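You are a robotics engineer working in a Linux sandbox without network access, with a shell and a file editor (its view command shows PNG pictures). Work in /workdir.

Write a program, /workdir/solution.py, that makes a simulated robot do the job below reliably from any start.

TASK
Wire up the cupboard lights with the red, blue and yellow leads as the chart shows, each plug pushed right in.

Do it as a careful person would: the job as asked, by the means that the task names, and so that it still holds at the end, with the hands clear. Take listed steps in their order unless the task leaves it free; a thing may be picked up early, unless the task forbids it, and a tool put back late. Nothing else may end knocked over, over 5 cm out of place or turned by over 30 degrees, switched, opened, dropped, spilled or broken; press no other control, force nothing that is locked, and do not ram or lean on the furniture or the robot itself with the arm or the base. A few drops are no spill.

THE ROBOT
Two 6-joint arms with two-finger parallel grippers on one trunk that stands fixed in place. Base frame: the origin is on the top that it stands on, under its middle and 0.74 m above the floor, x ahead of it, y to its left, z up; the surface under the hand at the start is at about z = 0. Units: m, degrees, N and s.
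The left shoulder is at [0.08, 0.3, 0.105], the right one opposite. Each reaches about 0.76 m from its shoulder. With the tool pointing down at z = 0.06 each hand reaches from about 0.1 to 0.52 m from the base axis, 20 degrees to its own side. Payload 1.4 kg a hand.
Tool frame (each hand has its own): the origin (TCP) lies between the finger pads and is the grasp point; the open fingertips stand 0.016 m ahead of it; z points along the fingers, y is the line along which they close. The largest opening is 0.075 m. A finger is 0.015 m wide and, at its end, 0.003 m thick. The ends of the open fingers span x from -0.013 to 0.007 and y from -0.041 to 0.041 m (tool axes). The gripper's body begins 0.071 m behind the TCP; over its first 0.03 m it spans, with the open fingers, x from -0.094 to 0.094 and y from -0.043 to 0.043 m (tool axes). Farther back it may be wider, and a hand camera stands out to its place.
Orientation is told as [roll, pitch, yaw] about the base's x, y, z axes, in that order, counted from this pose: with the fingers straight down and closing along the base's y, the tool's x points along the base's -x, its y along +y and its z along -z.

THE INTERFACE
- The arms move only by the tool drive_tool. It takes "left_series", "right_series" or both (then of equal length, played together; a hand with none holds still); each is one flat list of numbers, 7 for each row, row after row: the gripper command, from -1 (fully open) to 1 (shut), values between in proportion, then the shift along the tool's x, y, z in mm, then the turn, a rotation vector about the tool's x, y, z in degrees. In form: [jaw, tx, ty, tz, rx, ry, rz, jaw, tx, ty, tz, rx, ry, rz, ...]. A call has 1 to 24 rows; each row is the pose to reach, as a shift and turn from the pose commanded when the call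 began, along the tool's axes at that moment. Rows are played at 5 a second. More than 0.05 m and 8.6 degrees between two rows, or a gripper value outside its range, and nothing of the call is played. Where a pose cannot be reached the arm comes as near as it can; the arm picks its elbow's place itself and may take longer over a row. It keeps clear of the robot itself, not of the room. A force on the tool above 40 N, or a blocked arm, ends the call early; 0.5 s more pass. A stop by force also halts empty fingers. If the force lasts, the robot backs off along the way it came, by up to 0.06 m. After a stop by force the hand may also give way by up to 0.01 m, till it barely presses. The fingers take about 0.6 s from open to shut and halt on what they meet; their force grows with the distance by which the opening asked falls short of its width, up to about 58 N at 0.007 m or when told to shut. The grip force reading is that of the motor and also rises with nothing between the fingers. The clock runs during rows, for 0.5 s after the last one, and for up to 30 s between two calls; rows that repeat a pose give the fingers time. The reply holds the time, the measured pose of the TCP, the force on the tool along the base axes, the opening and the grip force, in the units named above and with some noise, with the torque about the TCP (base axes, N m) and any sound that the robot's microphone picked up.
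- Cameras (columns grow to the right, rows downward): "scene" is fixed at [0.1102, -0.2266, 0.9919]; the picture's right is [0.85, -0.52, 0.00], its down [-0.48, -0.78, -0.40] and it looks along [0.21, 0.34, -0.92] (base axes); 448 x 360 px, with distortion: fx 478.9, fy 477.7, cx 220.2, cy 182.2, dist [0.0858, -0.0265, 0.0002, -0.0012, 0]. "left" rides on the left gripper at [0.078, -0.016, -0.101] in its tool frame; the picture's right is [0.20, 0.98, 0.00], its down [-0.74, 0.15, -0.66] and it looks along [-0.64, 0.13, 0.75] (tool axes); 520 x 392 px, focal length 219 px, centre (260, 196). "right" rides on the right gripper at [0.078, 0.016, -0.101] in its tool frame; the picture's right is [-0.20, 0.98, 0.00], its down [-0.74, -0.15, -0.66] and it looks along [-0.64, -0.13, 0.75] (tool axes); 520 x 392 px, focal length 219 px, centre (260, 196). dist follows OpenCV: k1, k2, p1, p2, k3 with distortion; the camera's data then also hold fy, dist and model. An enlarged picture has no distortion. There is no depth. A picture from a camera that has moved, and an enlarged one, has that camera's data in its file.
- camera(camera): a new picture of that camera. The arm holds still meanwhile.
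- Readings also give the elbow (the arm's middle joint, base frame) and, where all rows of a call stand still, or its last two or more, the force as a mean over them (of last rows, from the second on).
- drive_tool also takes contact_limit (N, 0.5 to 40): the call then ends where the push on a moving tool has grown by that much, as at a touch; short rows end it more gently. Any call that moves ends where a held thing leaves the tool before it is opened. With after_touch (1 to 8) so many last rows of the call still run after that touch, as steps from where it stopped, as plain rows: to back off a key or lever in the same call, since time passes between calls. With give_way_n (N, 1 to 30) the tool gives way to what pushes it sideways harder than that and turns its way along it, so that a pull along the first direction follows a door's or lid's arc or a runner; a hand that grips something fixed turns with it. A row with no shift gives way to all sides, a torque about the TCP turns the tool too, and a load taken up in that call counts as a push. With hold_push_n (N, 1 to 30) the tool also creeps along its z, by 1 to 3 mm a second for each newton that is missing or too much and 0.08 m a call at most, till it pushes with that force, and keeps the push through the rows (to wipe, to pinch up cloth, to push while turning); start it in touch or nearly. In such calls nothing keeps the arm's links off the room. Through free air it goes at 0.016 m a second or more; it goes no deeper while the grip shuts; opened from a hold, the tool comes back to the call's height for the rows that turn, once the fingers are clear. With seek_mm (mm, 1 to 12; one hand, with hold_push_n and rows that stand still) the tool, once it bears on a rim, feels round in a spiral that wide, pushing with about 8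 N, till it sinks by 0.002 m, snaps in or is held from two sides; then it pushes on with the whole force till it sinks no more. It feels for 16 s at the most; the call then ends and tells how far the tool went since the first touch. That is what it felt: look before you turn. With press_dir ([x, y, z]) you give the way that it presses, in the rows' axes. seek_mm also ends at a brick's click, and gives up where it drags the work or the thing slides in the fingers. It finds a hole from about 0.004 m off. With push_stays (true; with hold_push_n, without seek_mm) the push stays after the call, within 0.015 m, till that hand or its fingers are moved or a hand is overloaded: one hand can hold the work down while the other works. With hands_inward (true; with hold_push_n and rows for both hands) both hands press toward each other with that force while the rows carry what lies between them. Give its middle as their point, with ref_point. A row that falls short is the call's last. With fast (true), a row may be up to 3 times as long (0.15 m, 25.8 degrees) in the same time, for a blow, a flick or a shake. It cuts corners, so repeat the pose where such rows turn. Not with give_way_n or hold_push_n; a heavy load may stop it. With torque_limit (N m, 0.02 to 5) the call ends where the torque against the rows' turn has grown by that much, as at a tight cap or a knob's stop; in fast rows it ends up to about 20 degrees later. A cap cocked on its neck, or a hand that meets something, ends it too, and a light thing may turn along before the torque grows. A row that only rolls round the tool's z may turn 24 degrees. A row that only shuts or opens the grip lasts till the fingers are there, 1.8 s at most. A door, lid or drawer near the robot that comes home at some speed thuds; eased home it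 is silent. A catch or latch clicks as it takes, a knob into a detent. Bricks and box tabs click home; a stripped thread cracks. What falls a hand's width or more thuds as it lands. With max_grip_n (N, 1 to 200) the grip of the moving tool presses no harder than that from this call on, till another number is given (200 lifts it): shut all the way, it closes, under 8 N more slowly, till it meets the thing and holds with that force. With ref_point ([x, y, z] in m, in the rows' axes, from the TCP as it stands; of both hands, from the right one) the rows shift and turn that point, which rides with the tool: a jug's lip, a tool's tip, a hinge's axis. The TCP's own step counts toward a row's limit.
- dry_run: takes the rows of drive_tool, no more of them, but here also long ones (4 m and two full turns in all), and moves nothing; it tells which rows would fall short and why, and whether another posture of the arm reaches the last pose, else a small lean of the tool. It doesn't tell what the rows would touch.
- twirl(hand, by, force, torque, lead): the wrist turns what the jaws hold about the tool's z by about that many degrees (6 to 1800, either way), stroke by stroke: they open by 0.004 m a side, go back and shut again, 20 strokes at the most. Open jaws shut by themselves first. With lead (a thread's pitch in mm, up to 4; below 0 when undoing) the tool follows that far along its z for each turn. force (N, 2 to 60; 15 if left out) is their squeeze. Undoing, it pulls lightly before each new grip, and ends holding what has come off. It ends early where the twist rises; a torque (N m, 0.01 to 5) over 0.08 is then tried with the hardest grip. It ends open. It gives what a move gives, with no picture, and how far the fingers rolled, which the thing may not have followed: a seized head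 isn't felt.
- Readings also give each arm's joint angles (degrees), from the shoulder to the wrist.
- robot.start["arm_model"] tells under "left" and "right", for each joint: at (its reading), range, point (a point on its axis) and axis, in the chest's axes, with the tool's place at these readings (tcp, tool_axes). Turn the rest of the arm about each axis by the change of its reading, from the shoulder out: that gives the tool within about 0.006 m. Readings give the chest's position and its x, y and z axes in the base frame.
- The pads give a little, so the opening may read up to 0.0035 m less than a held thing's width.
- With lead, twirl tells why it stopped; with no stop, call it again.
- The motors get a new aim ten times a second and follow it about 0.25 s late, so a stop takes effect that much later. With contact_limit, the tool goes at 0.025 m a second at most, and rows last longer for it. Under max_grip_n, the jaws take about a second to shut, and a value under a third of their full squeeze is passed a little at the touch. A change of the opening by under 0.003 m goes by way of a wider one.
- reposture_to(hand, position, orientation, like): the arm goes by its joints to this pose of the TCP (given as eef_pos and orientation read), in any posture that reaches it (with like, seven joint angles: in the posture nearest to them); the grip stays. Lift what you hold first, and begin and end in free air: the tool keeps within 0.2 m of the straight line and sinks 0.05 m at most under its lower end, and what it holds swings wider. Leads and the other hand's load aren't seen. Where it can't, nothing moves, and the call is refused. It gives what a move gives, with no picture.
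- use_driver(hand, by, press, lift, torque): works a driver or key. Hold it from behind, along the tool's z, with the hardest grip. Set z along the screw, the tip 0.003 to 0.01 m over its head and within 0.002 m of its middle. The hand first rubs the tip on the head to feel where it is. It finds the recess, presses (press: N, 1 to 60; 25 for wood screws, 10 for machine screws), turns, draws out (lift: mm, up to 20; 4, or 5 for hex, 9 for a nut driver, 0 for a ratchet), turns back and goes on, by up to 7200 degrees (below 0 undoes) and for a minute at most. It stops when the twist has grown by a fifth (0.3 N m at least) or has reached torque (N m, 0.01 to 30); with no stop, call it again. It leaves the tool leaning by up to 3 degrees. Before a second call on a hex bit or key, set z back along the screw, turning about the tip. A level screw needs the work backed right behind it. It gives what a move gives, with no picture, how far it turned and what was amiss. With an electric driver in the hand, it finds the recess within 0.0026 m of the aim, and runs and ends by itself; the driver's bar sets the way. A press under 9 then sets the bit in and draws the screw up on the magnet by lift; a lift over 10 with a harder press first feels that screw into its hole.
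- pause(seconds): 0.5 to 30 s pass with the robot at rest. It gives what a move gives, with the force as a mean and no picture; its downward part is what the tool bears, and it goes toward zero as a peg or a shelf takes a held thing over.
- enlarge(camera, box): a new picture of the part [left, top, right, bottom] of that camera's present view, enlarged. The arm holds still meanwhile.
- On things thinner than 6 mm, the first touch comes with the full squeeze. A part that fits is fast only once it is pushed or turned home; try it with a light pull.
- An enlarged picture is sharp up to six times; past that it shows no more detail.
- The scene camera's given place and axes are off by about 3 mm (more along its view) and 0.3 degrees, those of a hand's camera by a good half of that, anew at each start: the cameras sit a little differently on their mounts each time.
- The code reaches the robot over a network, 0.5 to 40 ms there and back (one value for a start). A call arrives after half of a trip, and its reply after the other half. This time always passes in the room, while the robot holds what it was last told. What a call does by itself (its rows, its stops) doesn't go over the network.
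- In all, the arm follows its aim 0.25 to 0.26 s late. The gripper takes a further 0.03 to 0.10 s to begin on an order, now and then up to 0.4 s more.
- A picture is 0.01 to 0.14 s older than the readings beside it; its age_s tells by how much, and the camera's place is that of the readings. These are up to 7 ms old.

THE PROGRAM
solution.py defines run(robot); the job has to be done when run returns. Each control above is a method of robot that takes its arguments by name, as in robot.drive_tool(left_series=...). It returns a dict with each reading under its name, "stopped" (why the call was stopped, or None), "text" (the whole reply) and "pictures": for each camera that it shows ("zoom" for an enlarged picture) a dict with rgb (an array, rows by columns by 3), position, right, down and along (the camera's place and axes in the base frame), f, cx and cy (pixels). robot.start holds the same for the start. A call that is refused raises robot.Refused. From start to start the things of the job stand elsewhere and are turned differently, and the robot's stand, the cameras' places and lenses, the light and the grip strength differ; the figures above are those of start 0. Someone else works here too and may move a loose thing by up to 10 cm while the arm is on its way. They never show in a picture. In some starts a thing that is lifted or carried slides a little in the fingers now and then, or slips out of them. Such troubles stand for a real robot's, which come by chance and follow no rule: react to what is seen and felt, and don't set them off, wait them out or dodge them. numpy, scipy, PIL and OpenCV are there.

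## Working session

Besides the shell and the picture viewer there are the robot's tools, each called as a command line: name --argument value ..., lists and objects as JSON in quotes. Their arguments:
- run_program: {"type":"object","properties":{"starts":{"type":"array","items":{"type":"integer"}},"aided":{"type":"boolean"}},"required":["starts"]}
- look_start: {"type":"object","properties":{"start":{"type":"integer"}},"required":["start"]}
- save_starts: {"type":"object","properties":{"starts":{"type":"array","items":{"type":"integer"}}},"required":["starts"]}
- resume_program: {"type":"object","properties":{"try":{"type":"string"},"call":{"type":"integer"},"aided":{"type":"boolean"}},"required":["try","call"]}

Start 0 reads:
clock: 0.0
left_eef_pos: [0.3973, 0.2943, 0.1146]
left_orientation: [-0.7, 0.7, 0.2]
left_contact_force: [0.1, -0.2, 0.5]
left_moment: [0.0, 0.0, 0.0]
left_finger_gap: 0.075
left_grasp_force: 0.1
left_joint angles: [0.5, 25.1, 0.0, 76.3, 79.3, 89.3, 0.7]
left_elbow: [0.1921, 0.299, 0.3439]
right_eef_pos: [0.3981, -0.2945, 0.1221]
right_orientation: [0.7, 1.1, -0.3]
right_contact_force: [-1.1, 0.1, 0.5]
right_moment: [0.04, -0.01, 0.01]
right_finger_gap: 0.075
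right_grasp_force: 0.0
right_joint angles: [0.4, 25.9, 0.0, 73.6, 81.6, 89.3, 0.7]
right_elbow: [0.195, -0.299, 0.343]
chest position: [0.0, -0.0001, 0.1051]
chest axes: [[1.0, 0.0, 0.0], [0.0, 1.0, 0.0], [0.0, 0.0, 1.0]]
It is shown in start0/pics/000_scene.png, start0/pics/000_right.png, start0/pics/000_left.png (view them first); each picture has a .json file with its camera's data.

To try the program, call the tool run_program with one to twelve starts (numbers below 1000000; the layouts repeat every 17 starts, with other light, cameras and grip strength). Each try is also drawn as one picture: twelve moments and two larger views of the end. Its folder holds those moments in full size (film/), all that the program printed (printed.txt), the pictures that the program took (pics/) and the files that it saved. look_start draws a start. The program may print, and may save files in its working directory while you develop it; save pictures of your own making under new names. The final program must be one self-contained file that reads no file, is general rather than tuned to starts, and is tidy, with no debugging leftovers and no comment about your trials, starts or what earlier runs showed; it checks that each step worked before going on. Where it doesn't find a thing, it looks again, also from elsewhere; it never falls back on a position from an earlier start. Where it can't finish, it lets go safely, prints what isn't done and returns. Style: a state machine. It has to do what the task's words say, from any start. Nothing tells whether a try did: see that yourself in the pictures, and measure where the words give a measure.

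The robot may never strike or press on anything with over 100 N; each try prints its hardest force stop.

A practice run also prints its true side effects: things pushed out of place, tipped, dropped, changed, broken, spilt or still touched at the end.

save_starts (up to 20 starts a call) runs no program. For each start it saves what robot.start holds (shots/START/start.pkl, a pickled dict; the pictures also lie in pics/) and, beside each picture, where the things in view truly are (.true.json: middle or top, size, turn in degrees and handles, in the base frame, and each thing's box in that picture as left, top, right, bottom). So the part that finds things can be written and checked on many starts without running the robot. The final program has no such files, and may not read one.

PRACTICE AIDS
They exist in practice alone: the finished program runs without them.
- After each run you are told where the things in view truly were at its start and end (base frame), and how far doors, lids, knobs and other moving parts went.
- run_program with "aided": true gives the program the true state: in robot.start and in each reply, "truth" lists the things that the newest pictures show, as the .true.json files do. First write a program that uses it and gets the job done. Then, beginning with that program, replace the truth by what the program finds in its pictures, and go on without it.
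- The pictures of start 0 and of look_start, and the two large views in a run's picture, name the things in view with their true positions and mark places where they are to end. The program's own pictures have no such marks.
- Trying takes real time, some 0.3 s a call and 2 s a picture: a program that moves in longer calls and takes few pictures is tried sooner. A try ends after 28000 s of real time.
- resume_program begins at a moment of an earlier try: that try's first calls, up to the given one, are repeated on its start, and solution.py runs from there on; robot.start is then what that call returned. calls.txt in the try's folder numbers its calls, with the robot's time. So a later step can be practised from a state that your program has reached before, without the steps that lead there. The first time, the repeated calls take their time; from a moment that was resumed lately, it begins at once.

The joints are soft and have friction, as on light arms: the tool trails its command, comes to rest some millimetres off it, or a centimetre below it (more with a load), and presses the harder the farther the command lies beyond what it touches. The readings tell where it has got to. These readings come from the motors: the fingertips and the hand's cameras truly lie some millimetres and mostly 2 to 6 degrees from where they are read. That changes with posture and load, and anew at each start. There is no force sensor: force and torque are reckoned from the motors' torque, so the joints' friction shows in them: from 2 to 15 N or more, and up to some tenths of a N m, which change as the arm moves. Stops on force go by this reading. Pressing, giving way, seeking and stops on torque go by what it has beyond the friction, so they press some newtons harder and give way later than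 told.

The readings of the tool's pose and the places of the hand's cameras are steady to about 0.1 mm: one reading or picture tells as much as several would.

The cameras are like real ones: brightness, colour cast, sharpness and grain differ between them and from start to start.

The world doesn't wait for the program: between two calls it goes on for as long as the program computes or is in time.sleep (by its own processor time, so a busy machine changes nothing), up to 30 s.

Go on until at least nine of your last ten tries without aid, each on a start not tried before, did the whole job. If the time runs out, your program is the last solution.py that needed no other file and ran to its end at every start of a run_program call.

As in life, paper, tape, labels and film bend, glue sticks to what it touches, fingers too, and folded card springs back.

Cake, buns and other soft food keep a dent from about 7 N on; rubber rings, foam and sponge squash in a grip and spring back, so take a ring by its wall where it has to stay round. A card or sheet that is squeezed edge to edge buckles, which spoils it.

```bash
cd /workdir; ls -laR . | head -50; nproc; free -g; python3 -c "import cv2, scipy, numpy; print(cv2.__version__, scipy.__version__, numpy.__version__)"; cat start0/pics/*.json
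```

```text
.:
total 16
drwxr-xr-x  4 agent agent 4096 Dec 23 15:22 .
drwxr-xr-x 22 root  root  4096 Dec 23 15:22 ..
drwxr-xr-x  2 agent agent 4096 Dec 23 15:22 pics
drwxr-xr-x  3 agent agent 4096 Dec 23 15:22 start0

./pics:
total 8
drwxr-xr-x 2 agent agent 4096 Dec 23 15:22 .
drwxr-xr-x 4 agent agent 4096 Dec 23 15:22 ..

./start0:
total 12
drwxr-xr-x 3 agent agent 4096 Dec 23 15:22 .
drwxr-xr-x 4 agent agent 4096 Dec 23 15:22 ..
drwxr-xr-x 2 agent agent 4096 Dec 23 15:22 pics

./start0/pics:
total 912
drwxr-xr-x 2 agent agent   4096 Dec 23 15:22 .
drwxr-xr-x 3 agent agent   4096 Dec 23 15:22 ..
-rw-r--r-- 1 agent agent    198 Jan  1  1970 000_left.json
-rw-r--r-- 1 agent agent 327237 Jan  1  1970 000_left.png
-rw-r--r-- 1 agent agent    198 Jan  1  1970 000_right.json
-rw-r--r-- 1 agent agent 343434 Jan  1  1970 000_right.png
-rw-r--r-- 1 agent agent    278 Jan  1  1970 000_scene.json
-rw-r--r-- 1 agent agent 237844 Jan  1  1970 000_scene.png
2
               total        used        free      shared  buff/cache   available
Mem:               3           0           3           0           0           3
Swap:              0           0           0
4.12.0 1.16.1 2.3.5
{"position": [0.3219, 0.2791, 0.2177], "right": [-0.2066, 0.9784, -0.0092], "down": [0.7459, 0.1636, 0.6456], "along": [0.6332, 0.1265, -0.7636], "f": 218.9, "cx": 260.0, "cy": 196.0, "age_s": 0.02}{"position": [0.3237, -0.2807, 0.224], "right": [0.2075, 0.9782, 0.0088], "down": [0.7507, -0.165, 0.6398], "along": [0.6273, -0.1261, -0.7685], "f": 218.9, "cx": 260.0, "cy": 196.0, "age_s": 0.045}{"position": [0.1102, -0.2266, 0.9919], "right": [0.8541, -0.5201, 0.0], "down": [-0.4775, -0.7842, -0.3963], "along": [0.2061, 0.3385, -0.9181], "f": 478.9, "cx": 220.2, "cy": 182.2, "fy": 477.7, "dist": [0.0858, -0.0265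, 0.0002, -0.0012, 0], "model": "radial", "age_s": 0.123}
```

View /workdir/start0/pics/000_scene.png

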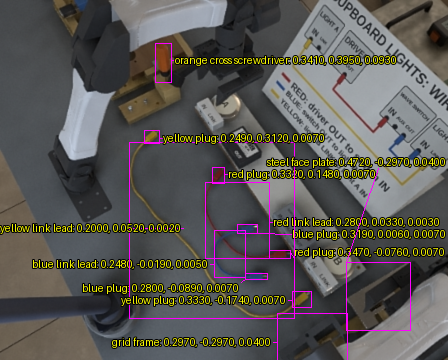

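View /workdir/start0/pics/000_right.png

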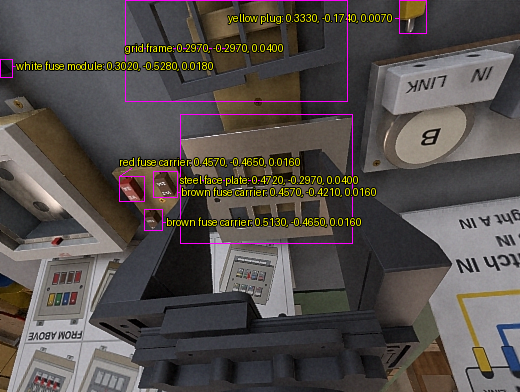

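View /workdir/start0/pics/000_left.png

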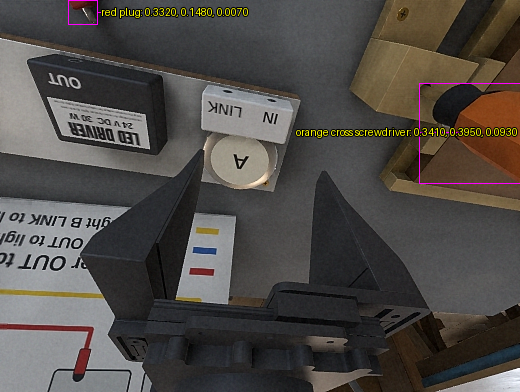

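save_starts --starts '[0,1,2,3,4,5,6,7,8,9,10,11,12,13,14,15,16]'

```text
shots/0: start.pkl, pics/000_scene.true.json, pics/000_right.true.json, pics/000_left.true.json
shots/1: start.pkl, pics/000_scene.true.json, pics/000_right.true.json, pics/000_left.true.json
shots/2: start.pkl, pics/000_scene.true.json, pics/000_right.true.json, pics/000_left.true.json
shots/3: start.pkl, pics/000_scene.true.json, pics/000_right.true.json, pics/000_left.true.json
shots/4: start.pkl, pics/000_scene.true.json, pics/000_right.true.json, pics/000_left.true.json
shots/5: start.pkl, pics/000_scene.true.json, pics/000_right.true.json, pics/000_left.true.json
shots/6: start.pkl, pics/000_scene.true.json, pics/000_right.true.json, pics/000_left.true.json
shots/7: start.pkl, pics/000_scene.true.json, pics/000_right.true.json, pics/000_left.true.json
shots/8: start.pkl, pics/000_scene.true.json, pics/000_right.true.json, pics/000_left.true.json
shots/9: start.pkl, pics/000_scene.true.json, pics/000_right.true.json, pics/000_left.true.json
shots/10: start.pkl, pics/000_scene.true.json, pics/000_right.true.json, pics/000_left.true.json
shots/11: start.pkl, pics/000_scene.true.json, pics/000_right.true.json, pics/000_left.true.json
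shots/12: start.pkl, pics/000_scene.true.json, pics/000_right.true.json, pics/000_left.true.json
shots/13: start.pkl, pics/000_scene.true.json, pics/000_right.true.json, pics/000_left.true.json
shots/14: start.pkl, pics/000_scene.true.json, pics/000_right.true.json, pics/000_left.true.json
shots/15: start.pkl, pics/000_scene.true.json, pics/000_right.true.json, pics/000_left.true.json
shots/16: start.pkl, pics/000_scene.true.json, pics/000_right.true.json, pics/000_left.true.json
```

look_start --start 1

```text
clock: 0.0
left_eef_pos: [0.3975, 0.2947, 0.1146]
left_orientation: [-0.6, 0.7, 0.4]
left_contact_force: [0.1, -0.3, -0.1]
left_moment: [0.0, -0.04, 0.01]
left_finger_gap: 0.075
left_grasp_force: 0.0
left_joint angles: [0.5, 25.2, 0.0, 76.1, 79.4, 89.4, 0.9]
left_elbow: [0.1933, 0.2991, 0.3439]
right_eef_pos: [0.3976, -0.2946, 0.1221]
right_orientation: [0.5, 1.3, -0.4]
right_contact_force: [-0.5, 0.4, 0.4]
right_moment: [0.01, 0.06, -0.01]
right_finger_gap: 0.075
right_grasp_force: 0.1
right_joint angles: [0.5, 25.9, 0.0, 73.6, 81.8, 89.5, 0.9]
right_elbow: [0.195, -0.299, 0.3421]
chest position: [-0.0001, -0.0002, 0.105]
chest axes: [[1.0, 0.0, 0.0], [0.0, 1.0, 0.0], [0.0, 0.0, 1.0]]
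pictures: runs/002_start1/pics/000_scene.png, runs/002_start1/pics/000_right.png, runs/002_start1/pics/000_left.png
```

```bash
cd /workdir; ls -R shots/0 runs; for f in shots/0/pics/*.true.json; do echo $f; cat $f; echo; done; python3 -c "
import pickle
s=pickle.load(open('shots/0/start.pkl','rb'))
for k,v in s.items():
    if k=='pictures':
        for c,p in v.items(): print(c,{a:(b.shape if a=='rgb' else b) for a,b in p.items()})
    else: print(repr(k),v)
"
```

```text
runs:
002_start1

runs/002_start1:
pics

runs/002_start1/pics:
000_left.json
000_left.png
000_right.json
000_right.png
000_scene.json
000_scene.png

shots/0:
pics
start.pkl

shots/0/pics:
000_left.json
000_left.png
000_left.true.json
000_right.json
000_right.png
000_right.true.json
000_scene.json
000_scene.png
000_scene.true.json
shots/0/pics/000_left.true.json
{"time_s": 0.0, "things": [{"name": "red link lead", "centre": [0.28, 0.033, 0.003], "corners": [[0.313, 0.139, 0.007], [0.285, 0.121, 0.002], [0.291, -0.047, 0.002], [0.328, -0.068, 0.007]], "top_z": 0.007}, {"name": "red plug", "centre": [0.332, 0.148, 0.007], "size": [0.013, 0.013, 0.046], "yaw": -128.0, "tilt": 90, "foot_top_z": [0.0, 0.013], "box": [68, 0, 97, 24]}, {"name": "red plug", "centre": [0.347, -0.076, 0.007], "size": [0.013, 0.013, 0.046], "yaw": 162.0, "tilt": 90, "foot_top_z": [0.0, 0.013]}, {"name": "blue link lead", "centre": [0.248, -0.019, 0.005], "corners": [[0.249, 0.015, 0.005], [0.228, -0.047, 0.002], [0.262, -0.078, 0.007], [0.299, 0.012, 0.008]], "top_z": 0.008}, {"name": "blue plug", "centre": [0.319, 0.006, 0.007], "size": [0.013, 0.013, 0.046], "yaw": 162.0, "tilt": 87, "foot_top_z": [0.0, 0.015]}, {"name": "blue plug", "centre": [0.28, -0.089, 0.007], "size": [0.013, 0.013, 0.046], "yaw": 50.0, "tilt": 90, "foot_top_z":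 [0.0, 0.013]}, {"name": "yellow link lead", "centre": [0.2, 0.052, 0.002], "corners": [[0.229, 0.307, 0.007], [0.172, 0.266, 0.002], [0.24, -0.157, 0.002], [0.313, -0.176, 0.007]], "top_z": 0.007}, {"name": "yellow plug", "centre": [0.249, 0.312, 0.007], "size": [0.013, 0.013, 0.046], "yaw": -137.0, "tilt": 90, "foot_top_z": [0.0, 0.013]}, {"name": "yellow plug", "centre": [0.333, -0.174, 0.007], "size": [0.013, 0.013, 0.046], "yaw": 161.0, "tilt": 90, "foot_top_z": [0.0, 0.013]}, {"name": "steel face plate", "centre": [0.472, -0.297, 0.04], "size": [0.148, 0.148, 0.008], "yaw": -92.0, "tilt": 0, "foot_top_z": [0.036, 0.044]}, {"name": "orange cross screwdriver", "centre": [0.341, 0.395, 0.093], "size": [0.029, 0.029, 0.174], "yaw": 0.0, "tilt": 1, "foot_top_z": [0.006, 0.18], "box": [419, 83, 520, 183]}, {"name": "grid frame", "centre": [0.297, -0.297, 0.04], "size": [0.132, 0.128, 0.008], "yaw": -88.0, "tilt": 0, "foot_top_z": [0.036, 0.044]}, {"name": "brown fuse carrier", "centre": [0.457, -0.421, 0.016], "size": [0.014, 0.027, 0.021], "yaw": -90.0, "tilt": 0, "foot_top_z": [0.005, 0.026]}, {"name": "red fuse carrier", "centre": [0.457, -0.465, 0.016], "size": [0.014, 0.027, 0.021], "yaw": -90.0, "tilt": 0, "foot_top_z": [0.005, 0.026]}, {"name": "brown fuse carrier", "centre": [0.513, -0.465, 0.016], "size": [0.014, 0.027, 0.021], "yaw": -90.0, "tilt": 0, "foot_top_z": [0.005, 0.026]}, {"name": "white fuse module", "centre": [0.302, -0.528, 0.018], "size": [0.026, 0.052, 0.036], "yaw": -85.0, "tilt": 0, "foot_top_z": [0.0, 0.036]}]}
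shots/0/pics/000_right.true.json
{"time_s": 0.0, "things": [{"name": "red link lead", "centre": [0.28, 0.033, 0.003], "corners": [[0.313, 0.139, 0.007], [0.285, 0.121, 0.002], [0.291, -0.047, 0.002], [0.328, -0.068, 0.007]], "top_z": 0.007}, {"name": "red plug", "centre": [0.332, 0.148, 0.007], "size": [0.013, 0.013, 0.046], "yaw": -128.0, "tilt": 90, "foot_top_z": [0.0, 0.013]}, {"name": "red plug", "centre": [0.347, -0.076, 0.007], "size": [0.013, 0.013, 0.046], "yaw": 162.0, "tilt": 90, "foot_top_z": [0.0, 0.013]}, {"name": "blue link lead", "centre": [0.248, -0.019, 0.005], "corners": [[0.249, 0.015, 0.005], [0.228, -0.047, 0.002], [0.262, -0.078, 0.007], [0.299, 0.012, 0.008]], "top_z": 0.008}, {"name": "blue plug", "centre": [0.319, 0.006, 0.007], "size": [0.013, 0.013, 0.046], "yaw": 162.0, "tilt": 87, "foot_top_z": [0.0, 0.015]}, {"name": "blue plug", "centre": [0.28, -0.089, 0.007], "size": [0.013, 0.013, 0.046], "yaw": 50.0, "tilt": 90, "foot_top_z": [0.0, 0.013]}, {"name": "yellow link lead", "centre": [0.2, 0.052, 0.002], "corners": [[0.229, 0.307, 0.007], [0.172, 0.266, 0.002], [0.24, -0.157, 0.002], [0.313, -0.176, 0.007]], "top_z": 0.007}, {"name": "yellow plug", "centre": [0.249, 0.312, 0.007], "size": [0.013, 0.013, 0.046], "yaw": -137.0, "tilt": 90, "foot_top_z": [0.0, 0.013]}, {"name": "yellow plug", "centre": [0.333, -0.174, 0.007], "size": [0.013, 0.013, 0.046], "yaw": 161.0, "tilt": 90, "foot_top_z": [0.0, 0.013], "box": [399, 0, 426, 33]}, {"name": "steel face plate", "centre": [0.472, -0.297, 0.04], "size": [0.148, 0.148, 0.008], "yaw": -92.0, "tilt": 0, "foot_top_z": [0.036, 0.044], "box": [180, 114, 352, 243]}, {"name": "orange cross screwdriver", "centre": [0.341, 0.395, 0.093], "size": [0.029, 0.029, 0.174], "yaw": 0.0, "tilt": 1, "foot_top_z":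 [0.006, 0.18]}, {"name": "grid frame", "centre": [0.297, -0.297, 0.04], "size": [0.132, 0.128, 0.008], "yaw": -88.0, "tilt": 0, "foot_top_z": [0.036, 0.044], "box": [125, 0, 347, 101]}, {"name": "brown fuse carrier", "centre": [0.457, -0.421, 0.016], "size": [0.014, 0.027, 0.021], "yaw": -90.0, "tilt": 0, "foot_top_z": [0.005, 0.026], "box": [153, 171, 177, 197]}, {"name": "red fuse carrier", "centre": [0.457, -0.465, 0.016], "size": [0.014, 0.027, 0.021], "yaw": -90.0, "tilt": 0, "foot_top_z": [0.005, 0.026], "box": [119, 176, 144, 201]}, {"name": "brown fuse carrier", "centre": [0.513, -0.465, 0.016], "size": [0.014, 0.027, 0.021], "yaw": -90.0, "tilt": 0, "foot_top_z": [0.005, 0.026], "box": [144, 209, 162, 230]}, {"name": "white fuse module", "centre": [0.302, -0.528, 0.018], "size": [0.026, 0.052, 0.036], "yaw": -85.0, "tilt": 0, "foot_top_z": [0.0, 0.036], "box": [0, 59, 12, 77]}]}
shots/0/pics/000_scene.true.json
{"time_s": 0.0, "things": [{"name": "red link lead", "centre": [0.28, 0.033, 0.003], "corners": [[0.313, 0.139, 0.007], [0.285, 0.121, 0.002], [0.291, -0.047, 0.002], [0.328, -0.068, 0.007]], "top_z": 0.007, "box": [205, 182, 269, 258]}, {"name": "red plug", "centre": [0.332, 0.148, 0.007], "size": [0.013, 0.013, 0.046], "yaw": -128.0, "tilt": 90, "foot_top_z": [0.0, 0.013], "box": [212, 167, 224, 183]}, {"name": "red plug", "centre": [0.347, -0.076, 0.007], "size": [0.013, 0.013, 0.046], "yaw": 162.0, "tilt": 90, "foot_top_z": [0.0, 0.013], "box": [269, 250, 290, 258]}, {"name": "blue link lead", "centre": [0.248, -0.019, 0.005], "corners": [[0.249, 0.015, 0.005], [0.228, -0.047, 0.002], [0.262, -0.078, 0.007], [0.299, 0.012, 0.008]], "top_z": 0.008, "box": [214, 230, 245, 277]}, {"name": "blue plug", "centre": [0.319, 0.006, 0.007], "size": [0.013, 0.013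, 0.046], "yaw": 162.0, "tilt": 87, "foot_top_z": [0.0, 0.015], "box": [237, 224, 257, 233]}, {"name": "blue plug", "centre": [0.28, -0.089, 0.007], "size": [0.013, 0.013, 0.046], "yaw": 50.0, "tilt": 90, "foot_top_z": [0.0, 0.013], "box": [245, 273, 267, 279]}, {"name": "yellow link lead", "centre": [0.2, 0.052, 0.002], "corners": [[0.229, 0.307, 0.007], [0.172, 0.266, 0.002], [0.24, -0.157, 0.002], [0.313, -0.176, 0.007]], "top_z": 0.007, "box": [129, 142, 294, 318]}, {"name": "yellow plug", "centre": [0.249, 0.312, 0.007], "size": [0.013, 0.013, 0.046], "yaw": -137.0, "tilt": 90, "foot_top_z": [0.0, 0.013], "box": [144, 130, 159, 143]}, {"name": "yellow plug", "centre": [0.333, -0.174, 0.007], "size": [0.013, 0.013, 0.046], "yaw": 161.0, "tilt": 90, "foot_top_z": [0.0, 0.013], "box": [292, 291, 311, 307]}, {"name": "steel face plate", "centre": [0.472, -0.297, 0.04], "size": [0.148, 0.148, 0.008], "yaw": -92.0, "tilt": 0, "foot_top_z": [0.036, 0.044], "box": [346, 262, 410, 330]}, {"name": "orange cross screwdriver", "centre": [0.341, 0.395, 0.093], "size": [0.029, 0.029, 0.174], "yaw": 0.0, "tilt": 1, "foot_top_z": [0.006, 0.18], "box": [155, 43, 171, 82]}, {"name": "grid frame", "centre": [0.297, -0.297, 0.04], "size": [0.132, 0.128, 0.008], "yaw": -88.0, "tilt": 0, "foot_top_z": [0.036, 0.044], "box": [277, 313, 347, 366]}, {"name": "brown fuse carrier", "centre": [0.457, -0.421, 0.016], "size": [0.014, 0.027, 0.021], "yaw": -90.0, "tilt": 0, "foot_top_z": [0.005, 0.026]}, {"name": "red fuse carrier", "centre": [0.457, -0.465, 0.016], "size": [0.014, 0.027, 0.021], "yaw": -90.0, "tilt": 0, "foot_top_z": [0.005, 0.026]}, {"name": "brown fuse carrier", "centre": [0.513, -0.465, 0.016], "size": [0.014, 0.027, 0.021], "yaw": -90.0, "tilt": 0, "foot_top_z": [0.005, 0.026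]}, {"name": "white fuse module", "centre": [0.302, -0.528, 0.018], "size": [0.026, 0.052, 0.036], "yaw": -85.0, "tilt": 0, "foot_top_z": [0.0, 0.036]}]}
'stopped' None
'text' clock: 0.0
left_eef_pos: [0.3973, 0.2943, 0.1146]
left_orientation: [-0.7, 0.7, 0.2]
left_contact_force: [0.1, -0.2, 0.5]
left_moment: [0.0, 0.0, 0.0]
left_finger_gap: 0.075
left_grasp_force: 0.1
left_joint angles: [0.5, 25.1, 0.0, 76.3, 79.3, 89.3, 0.7]
left_elbow: [0.1921, 0.299, 0.3439]
right_eef_pos: [0.3981, -0.2945, 0.1221]
right_orientation: [0.7, 1.1, -0.3]
right_contact_force: [-1.1, 0.1, 0.5]
right_moment: [0.04, -0.01, 0.01]
right_finger_gap: 0.075
right_grasp_force: 0.0
right_joint angles: [0.4, 25.9, 0.0, 73.6, 81.6, 89.3, 0.7]
right_elbow: [0.195, -0.299, 0.343]
chest position: [0.0, -0.0001, 0.1051]
chest axes: [[1.0, 0.0, 0.0], [0.0, 1.0, 0.0], [0.0, 0.0, 1.0]]
'clock' 0.0
'left_eef_pos' [0.3973, 0.2943, 0.1146]
'left_orientation' [-0.7, 0.7, 0.2]
'left_contact_force' [0.1, -0.2, 0.5]
'left_moment' [0.0, 0.0, 0.0]
'left_finger_gap' 0.075
'left_grasp_force' 0.1
'left_joint angles' [0.5, 25.1, 0.0, 76.3, 79.3, 89.3, 0.7]
'left_elbow' [0.1921, 0.299, 0.3439]
'right_eef_pos' [0.3981, -0.2945, 0.1221]
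'right_orientation' [0.7, 1.1, -0.3]
'right_contact_force' [-1.1, 0.1, 0.5]
'right_moment' [0.04, -0.01, 0.01]
'right_finger_gap' 0.075
'right_grasp_force' 0.0
'right_joint angles' [0.4, 25.9, 0.0, 73.6, 81.6, 89.3, 0.7]
'right_elbow' [0.195, -0.299, 0.343]
'chest position' [0.0, -0.0001, 0.1051]
'chest axes' [[1.0, 0.0, 0.0], [0.0, 1.0, 0.0], [0.0, 0.0, 1.0]]
scene {'position': array([ 0.1102, -0.2266,  0.9919]), 'right': array([ 0.8541, -0.5201,  0.    ]), 'down': array([-0.4775, -0.7842, -0.3963]), 'along': array([ 0.2061,  0.3385, -0.9181]), 'f': 478.9, 'cx': 220.2, 'cy': 182.2, 'fy': 477.7, 'dist': array([ 0.0858, -0.0265,  0.0002, -0.0012,  0.    ]), 'model': 'radial', 'age_s': 0.123, 'rgb': (360, 448, 3)}
right {'position': array([ 0.3237, -0.2807,  0.224 ]), 'right': array([0.2075, 0.9782, 0.0088]), 'down': array([ 0.7507, -0.165 ,  0.6398]), 'along': array([ 0.6273, -0.1261, -0.7685]), 'f': 218.9, 'cx': 260.0, 'cy': 196.0, 'age_s': 0.045, 'rgb': (392, 520, 3)}
left {'position': array([0.3219, 0.2791, 0.2177]), 'right': array([-0.2066,  0.9784, -0.0092]), 'down': array([0.7459, 0.1636, 0.6456]), 'along': array([ 0.6332,  0.1265, -0.7636]), 'f': 218.9, 'cx': 260.0, 'cy': 196.0, 'age_s': 0.02, 'rgb': (392, 520, 3)}
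'arm_model' {'left': {'at': [0.52, 25.14, 0.0, 76.26, 79.27, 89.29, 0.72], 'range': [[-148.0, 173.0], [-88.0, 118.0], [0.0, 0.0], [2.0, 175.0], [-88.0, 88.0], [2.0, 178.0], [-118.0, 118.0]], 'point': [[0.06, 0.3, -0.0409], [0.08, 0.2998, 0.0], [0.08, 0.2998, 0.0], [0.1922, 0.2988, 0.239], [0.4442, 0.2965, 0.2494], [0.4828, 0.2962, 0.1749], [0.4429, 0.2961, 0.1401]], 'axis': [[0.0, 0.0, -1.0], [0.009, 1.0, 0.0], [0.0, 0.0, 0.0], [0.009, 1.0, 0.0], [0.009, 1.0, 0.0], [0.9999, -0.009, -0.0117], [0.0118, 0.0123, 0.9999]], 'slides': [False, False, False, False, False, False, False], 'tcp': [0.3973, 0.2943, 0.0096], 'tool_axes': [[-0.9999, -0.0035, 0.0119], [-0.0036, 0.9999, -0.0122], [-0.0118, -0.0123, -0.9999]]}, 'right': {'at': [0.45, 25.89, 0.0, 73.58, 81.64, 89.26, 0.74], 'range': [[-148.0, 173.0], [-88.0, 118.0], [0.0, 0.0], [2.0, 175.0], [-88.0, 88.0], [2.0, 178.0], [-118.0, 118.0]], 'point': [[0.06, -0.3, -0.0409], [0.08, -0.2998, 0.0], [0.08, -0.2998, 0.0], [0.1953, -0.2989, 0.2375], [0.4468, -0.2969, 0.2564], [0.4848, -0.2967, 0.1816], [0.4447, -0.2965, 0.1471]], 'axis': [[0.0, 0.0, 1.0], [-0.0078, 1.0, 0.0], [0.0, 0.0, 0.0], [-0.0078, 1.0, 0.0], [-0.0078, 1.0, 0.0], [-0.9998, -0.0078, 0.0194], [-0.0195, 0.0127, -0.9997]], 'slides': [False, False, False, False, False, False, False], 'tcp': [0.3981, -0.2946, 0.017], 'tool_axes': [[-0.9998, 0.005, 0.0195], [0.0052, 0.9999, 0.0126], [-0.0195, 0.0127, -0.9997]]}}
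```

```bash
cd /workdir; mkdir -p v; python3 -c "
import pickle, numpy as np, cv2
ims=[]
for i in range(17):
    s=pickle.load(open(f'shots/{i}/start.pkl','rb'))
    im=s['pictures']['scene']['rgb'].copy()
    print(i, im.shape, s['pictures']['scene']['position'], s['pictures']['scene']['along'], s['pictures']['scene']['f'], s['left_eef_pos'], s['right_eef_pos'])
    im=cv2.resize(im,(896,720),interpolation=cv2.INTER_CUBIC)
    cv2.putText(im,str(i),(10,40),0,1.2,(0,255,0),2)
    ims.append(im)
ims+= [ims[0]*0]*3
for k in range(5):
    g=np.vstack([np.hstack(ims[4*k:4*k+2]),np.hstack(ims[4*k+2:4*k+4])])
    cv2.imwrite(f'v/sc{k}.png',g[...,::-1])
"
```

```text
0 (360, 448, 3) [ 0.1102 -0.2266  0.9919] [ 0.2061  0.3385 -0.9181] 478.9 [0.3973, 0.2943, 0.1146] [0.3981, -0.2945, 0.1221]
1 (360, 448, 3) [-0.2282  0.6471  1.0892] [ 0.4225 -0.4912 -0.7617] 478.9 [0.3975, 0.2947, 0.1146] [0.3976, -0.2946, 0.1221]
2 (360, 448, 3) [-0.0979 -0.3994  0.8519] [ 0.3803  0.5311 -0.7571] 478.9 [0.3976, 0.2943, 0.1153] [0.3982, -0.2951, 0.1229]
3 (360, 448, 3) [-0.0522  0.0274  1.0066] [ 0.3223 -0.0179 -0.9465] 443.7 [0.3979, 0.2941, 0.1261] [0.3987, -0.2955, 0.1266]
4 (360, 448, 3) [-0.2153 -0.4999  0.7116] [ 0.5584  0.5804 -0.5927] 471.5 [0.3968, 0.2938, 0.1142] [0.3983, -0.2951, 0.1218]
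5 (360, 448, 3) [-0.2324 -0.3846  0.7684] [ 0.5537  0.5093 -0.6587] 478.9 [0.3976, 0.2949, 0.1145] [0.3976, -0.2952, 0.1223]
6 (360, 448, 3) [-0.2096  1.1735  0.3608] [ 0.4238 -0.8852 -0.1917] 478.9 [0.3973, 0.2949, 0.1143] [0.3981, -0.2949, 0.1213]
7 (360, 448, 3) [-0.0752 -0.0464  0.9846] [ 0.3734  0.0453 -0.9266] 440.1 [0.3971, 0.2943, 0.1143] [0.3983, -0.2948, 0.1219]
8 (360, 448, 3) [ 0.1353 -0.0074  1.0401] [ 0.1727  0.0048 -0.985 ] 345.5 [0.3958, 0.2942, 0.1149] [0.3983, -0.295, 0.1219]
9 (360, 448, 3) [-0.681   1.0559  0.9756] [ 0.5981 -0.6268 -0.4995] 478.9 [0.3981, 0.2946, 0.1141] [0.3978, -0.2951, 0.1222]
10 (360, 448, 3) [-0.1296 -0.4519  0.837 ] [ 0.3637  0.5913 -0.7198] 478.9 [0.3976, 0.2941, 0.1157] [0.3979, -0.2954, 0.123]
11 (360, 448, 3) [-0.2283 -0.3452  0.7931] [ 0.5476  0.4793 -0.6858] 478.9 [0.3975, 0.2939, 0.1147] [0.398, -0.2944, 0.1222]
12 (360, 448, 3) [ 0.0418 -0.1298  1.0082] [ 0.2896  0.1731 -0.9414] 472.2 [0.3984, 0.2946, 0.114] [0.3974, -0.2948, 0.1214]
13 (360, 448, 3) [-0.834   1.4168  1.3623] [ 0.5329 -0.626  -0.5693] 478.9 [0.3982, 0.2938, 0.115] [0.3974, -0.2941, 0.1215]
14 (360, 448, 3) [-0.2986 -0.4024  0.6866] [ 0.6607  0.4917 -0.5672] 478.9 [0.3982, 0.2945, 0.1143] [0.3977, -0.2955, 0.1219]
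15 (360, 448, 3) [-0.1145 -0.4079  0.8315] [ 0.4043  0.5303 -0.7452] 478.9 [0.3978, 0.2941, 0.1145] [0.3985, -0.2948, 0.1219]
16 (360, 448, 3) [-0.1508 -0.4537  0.7917] [ 0.4023  0.5636 -0.7215] 466.9 [0.3973, 0.2944, 0.1131] [0.3986, -0.2958, 0.1219]
```

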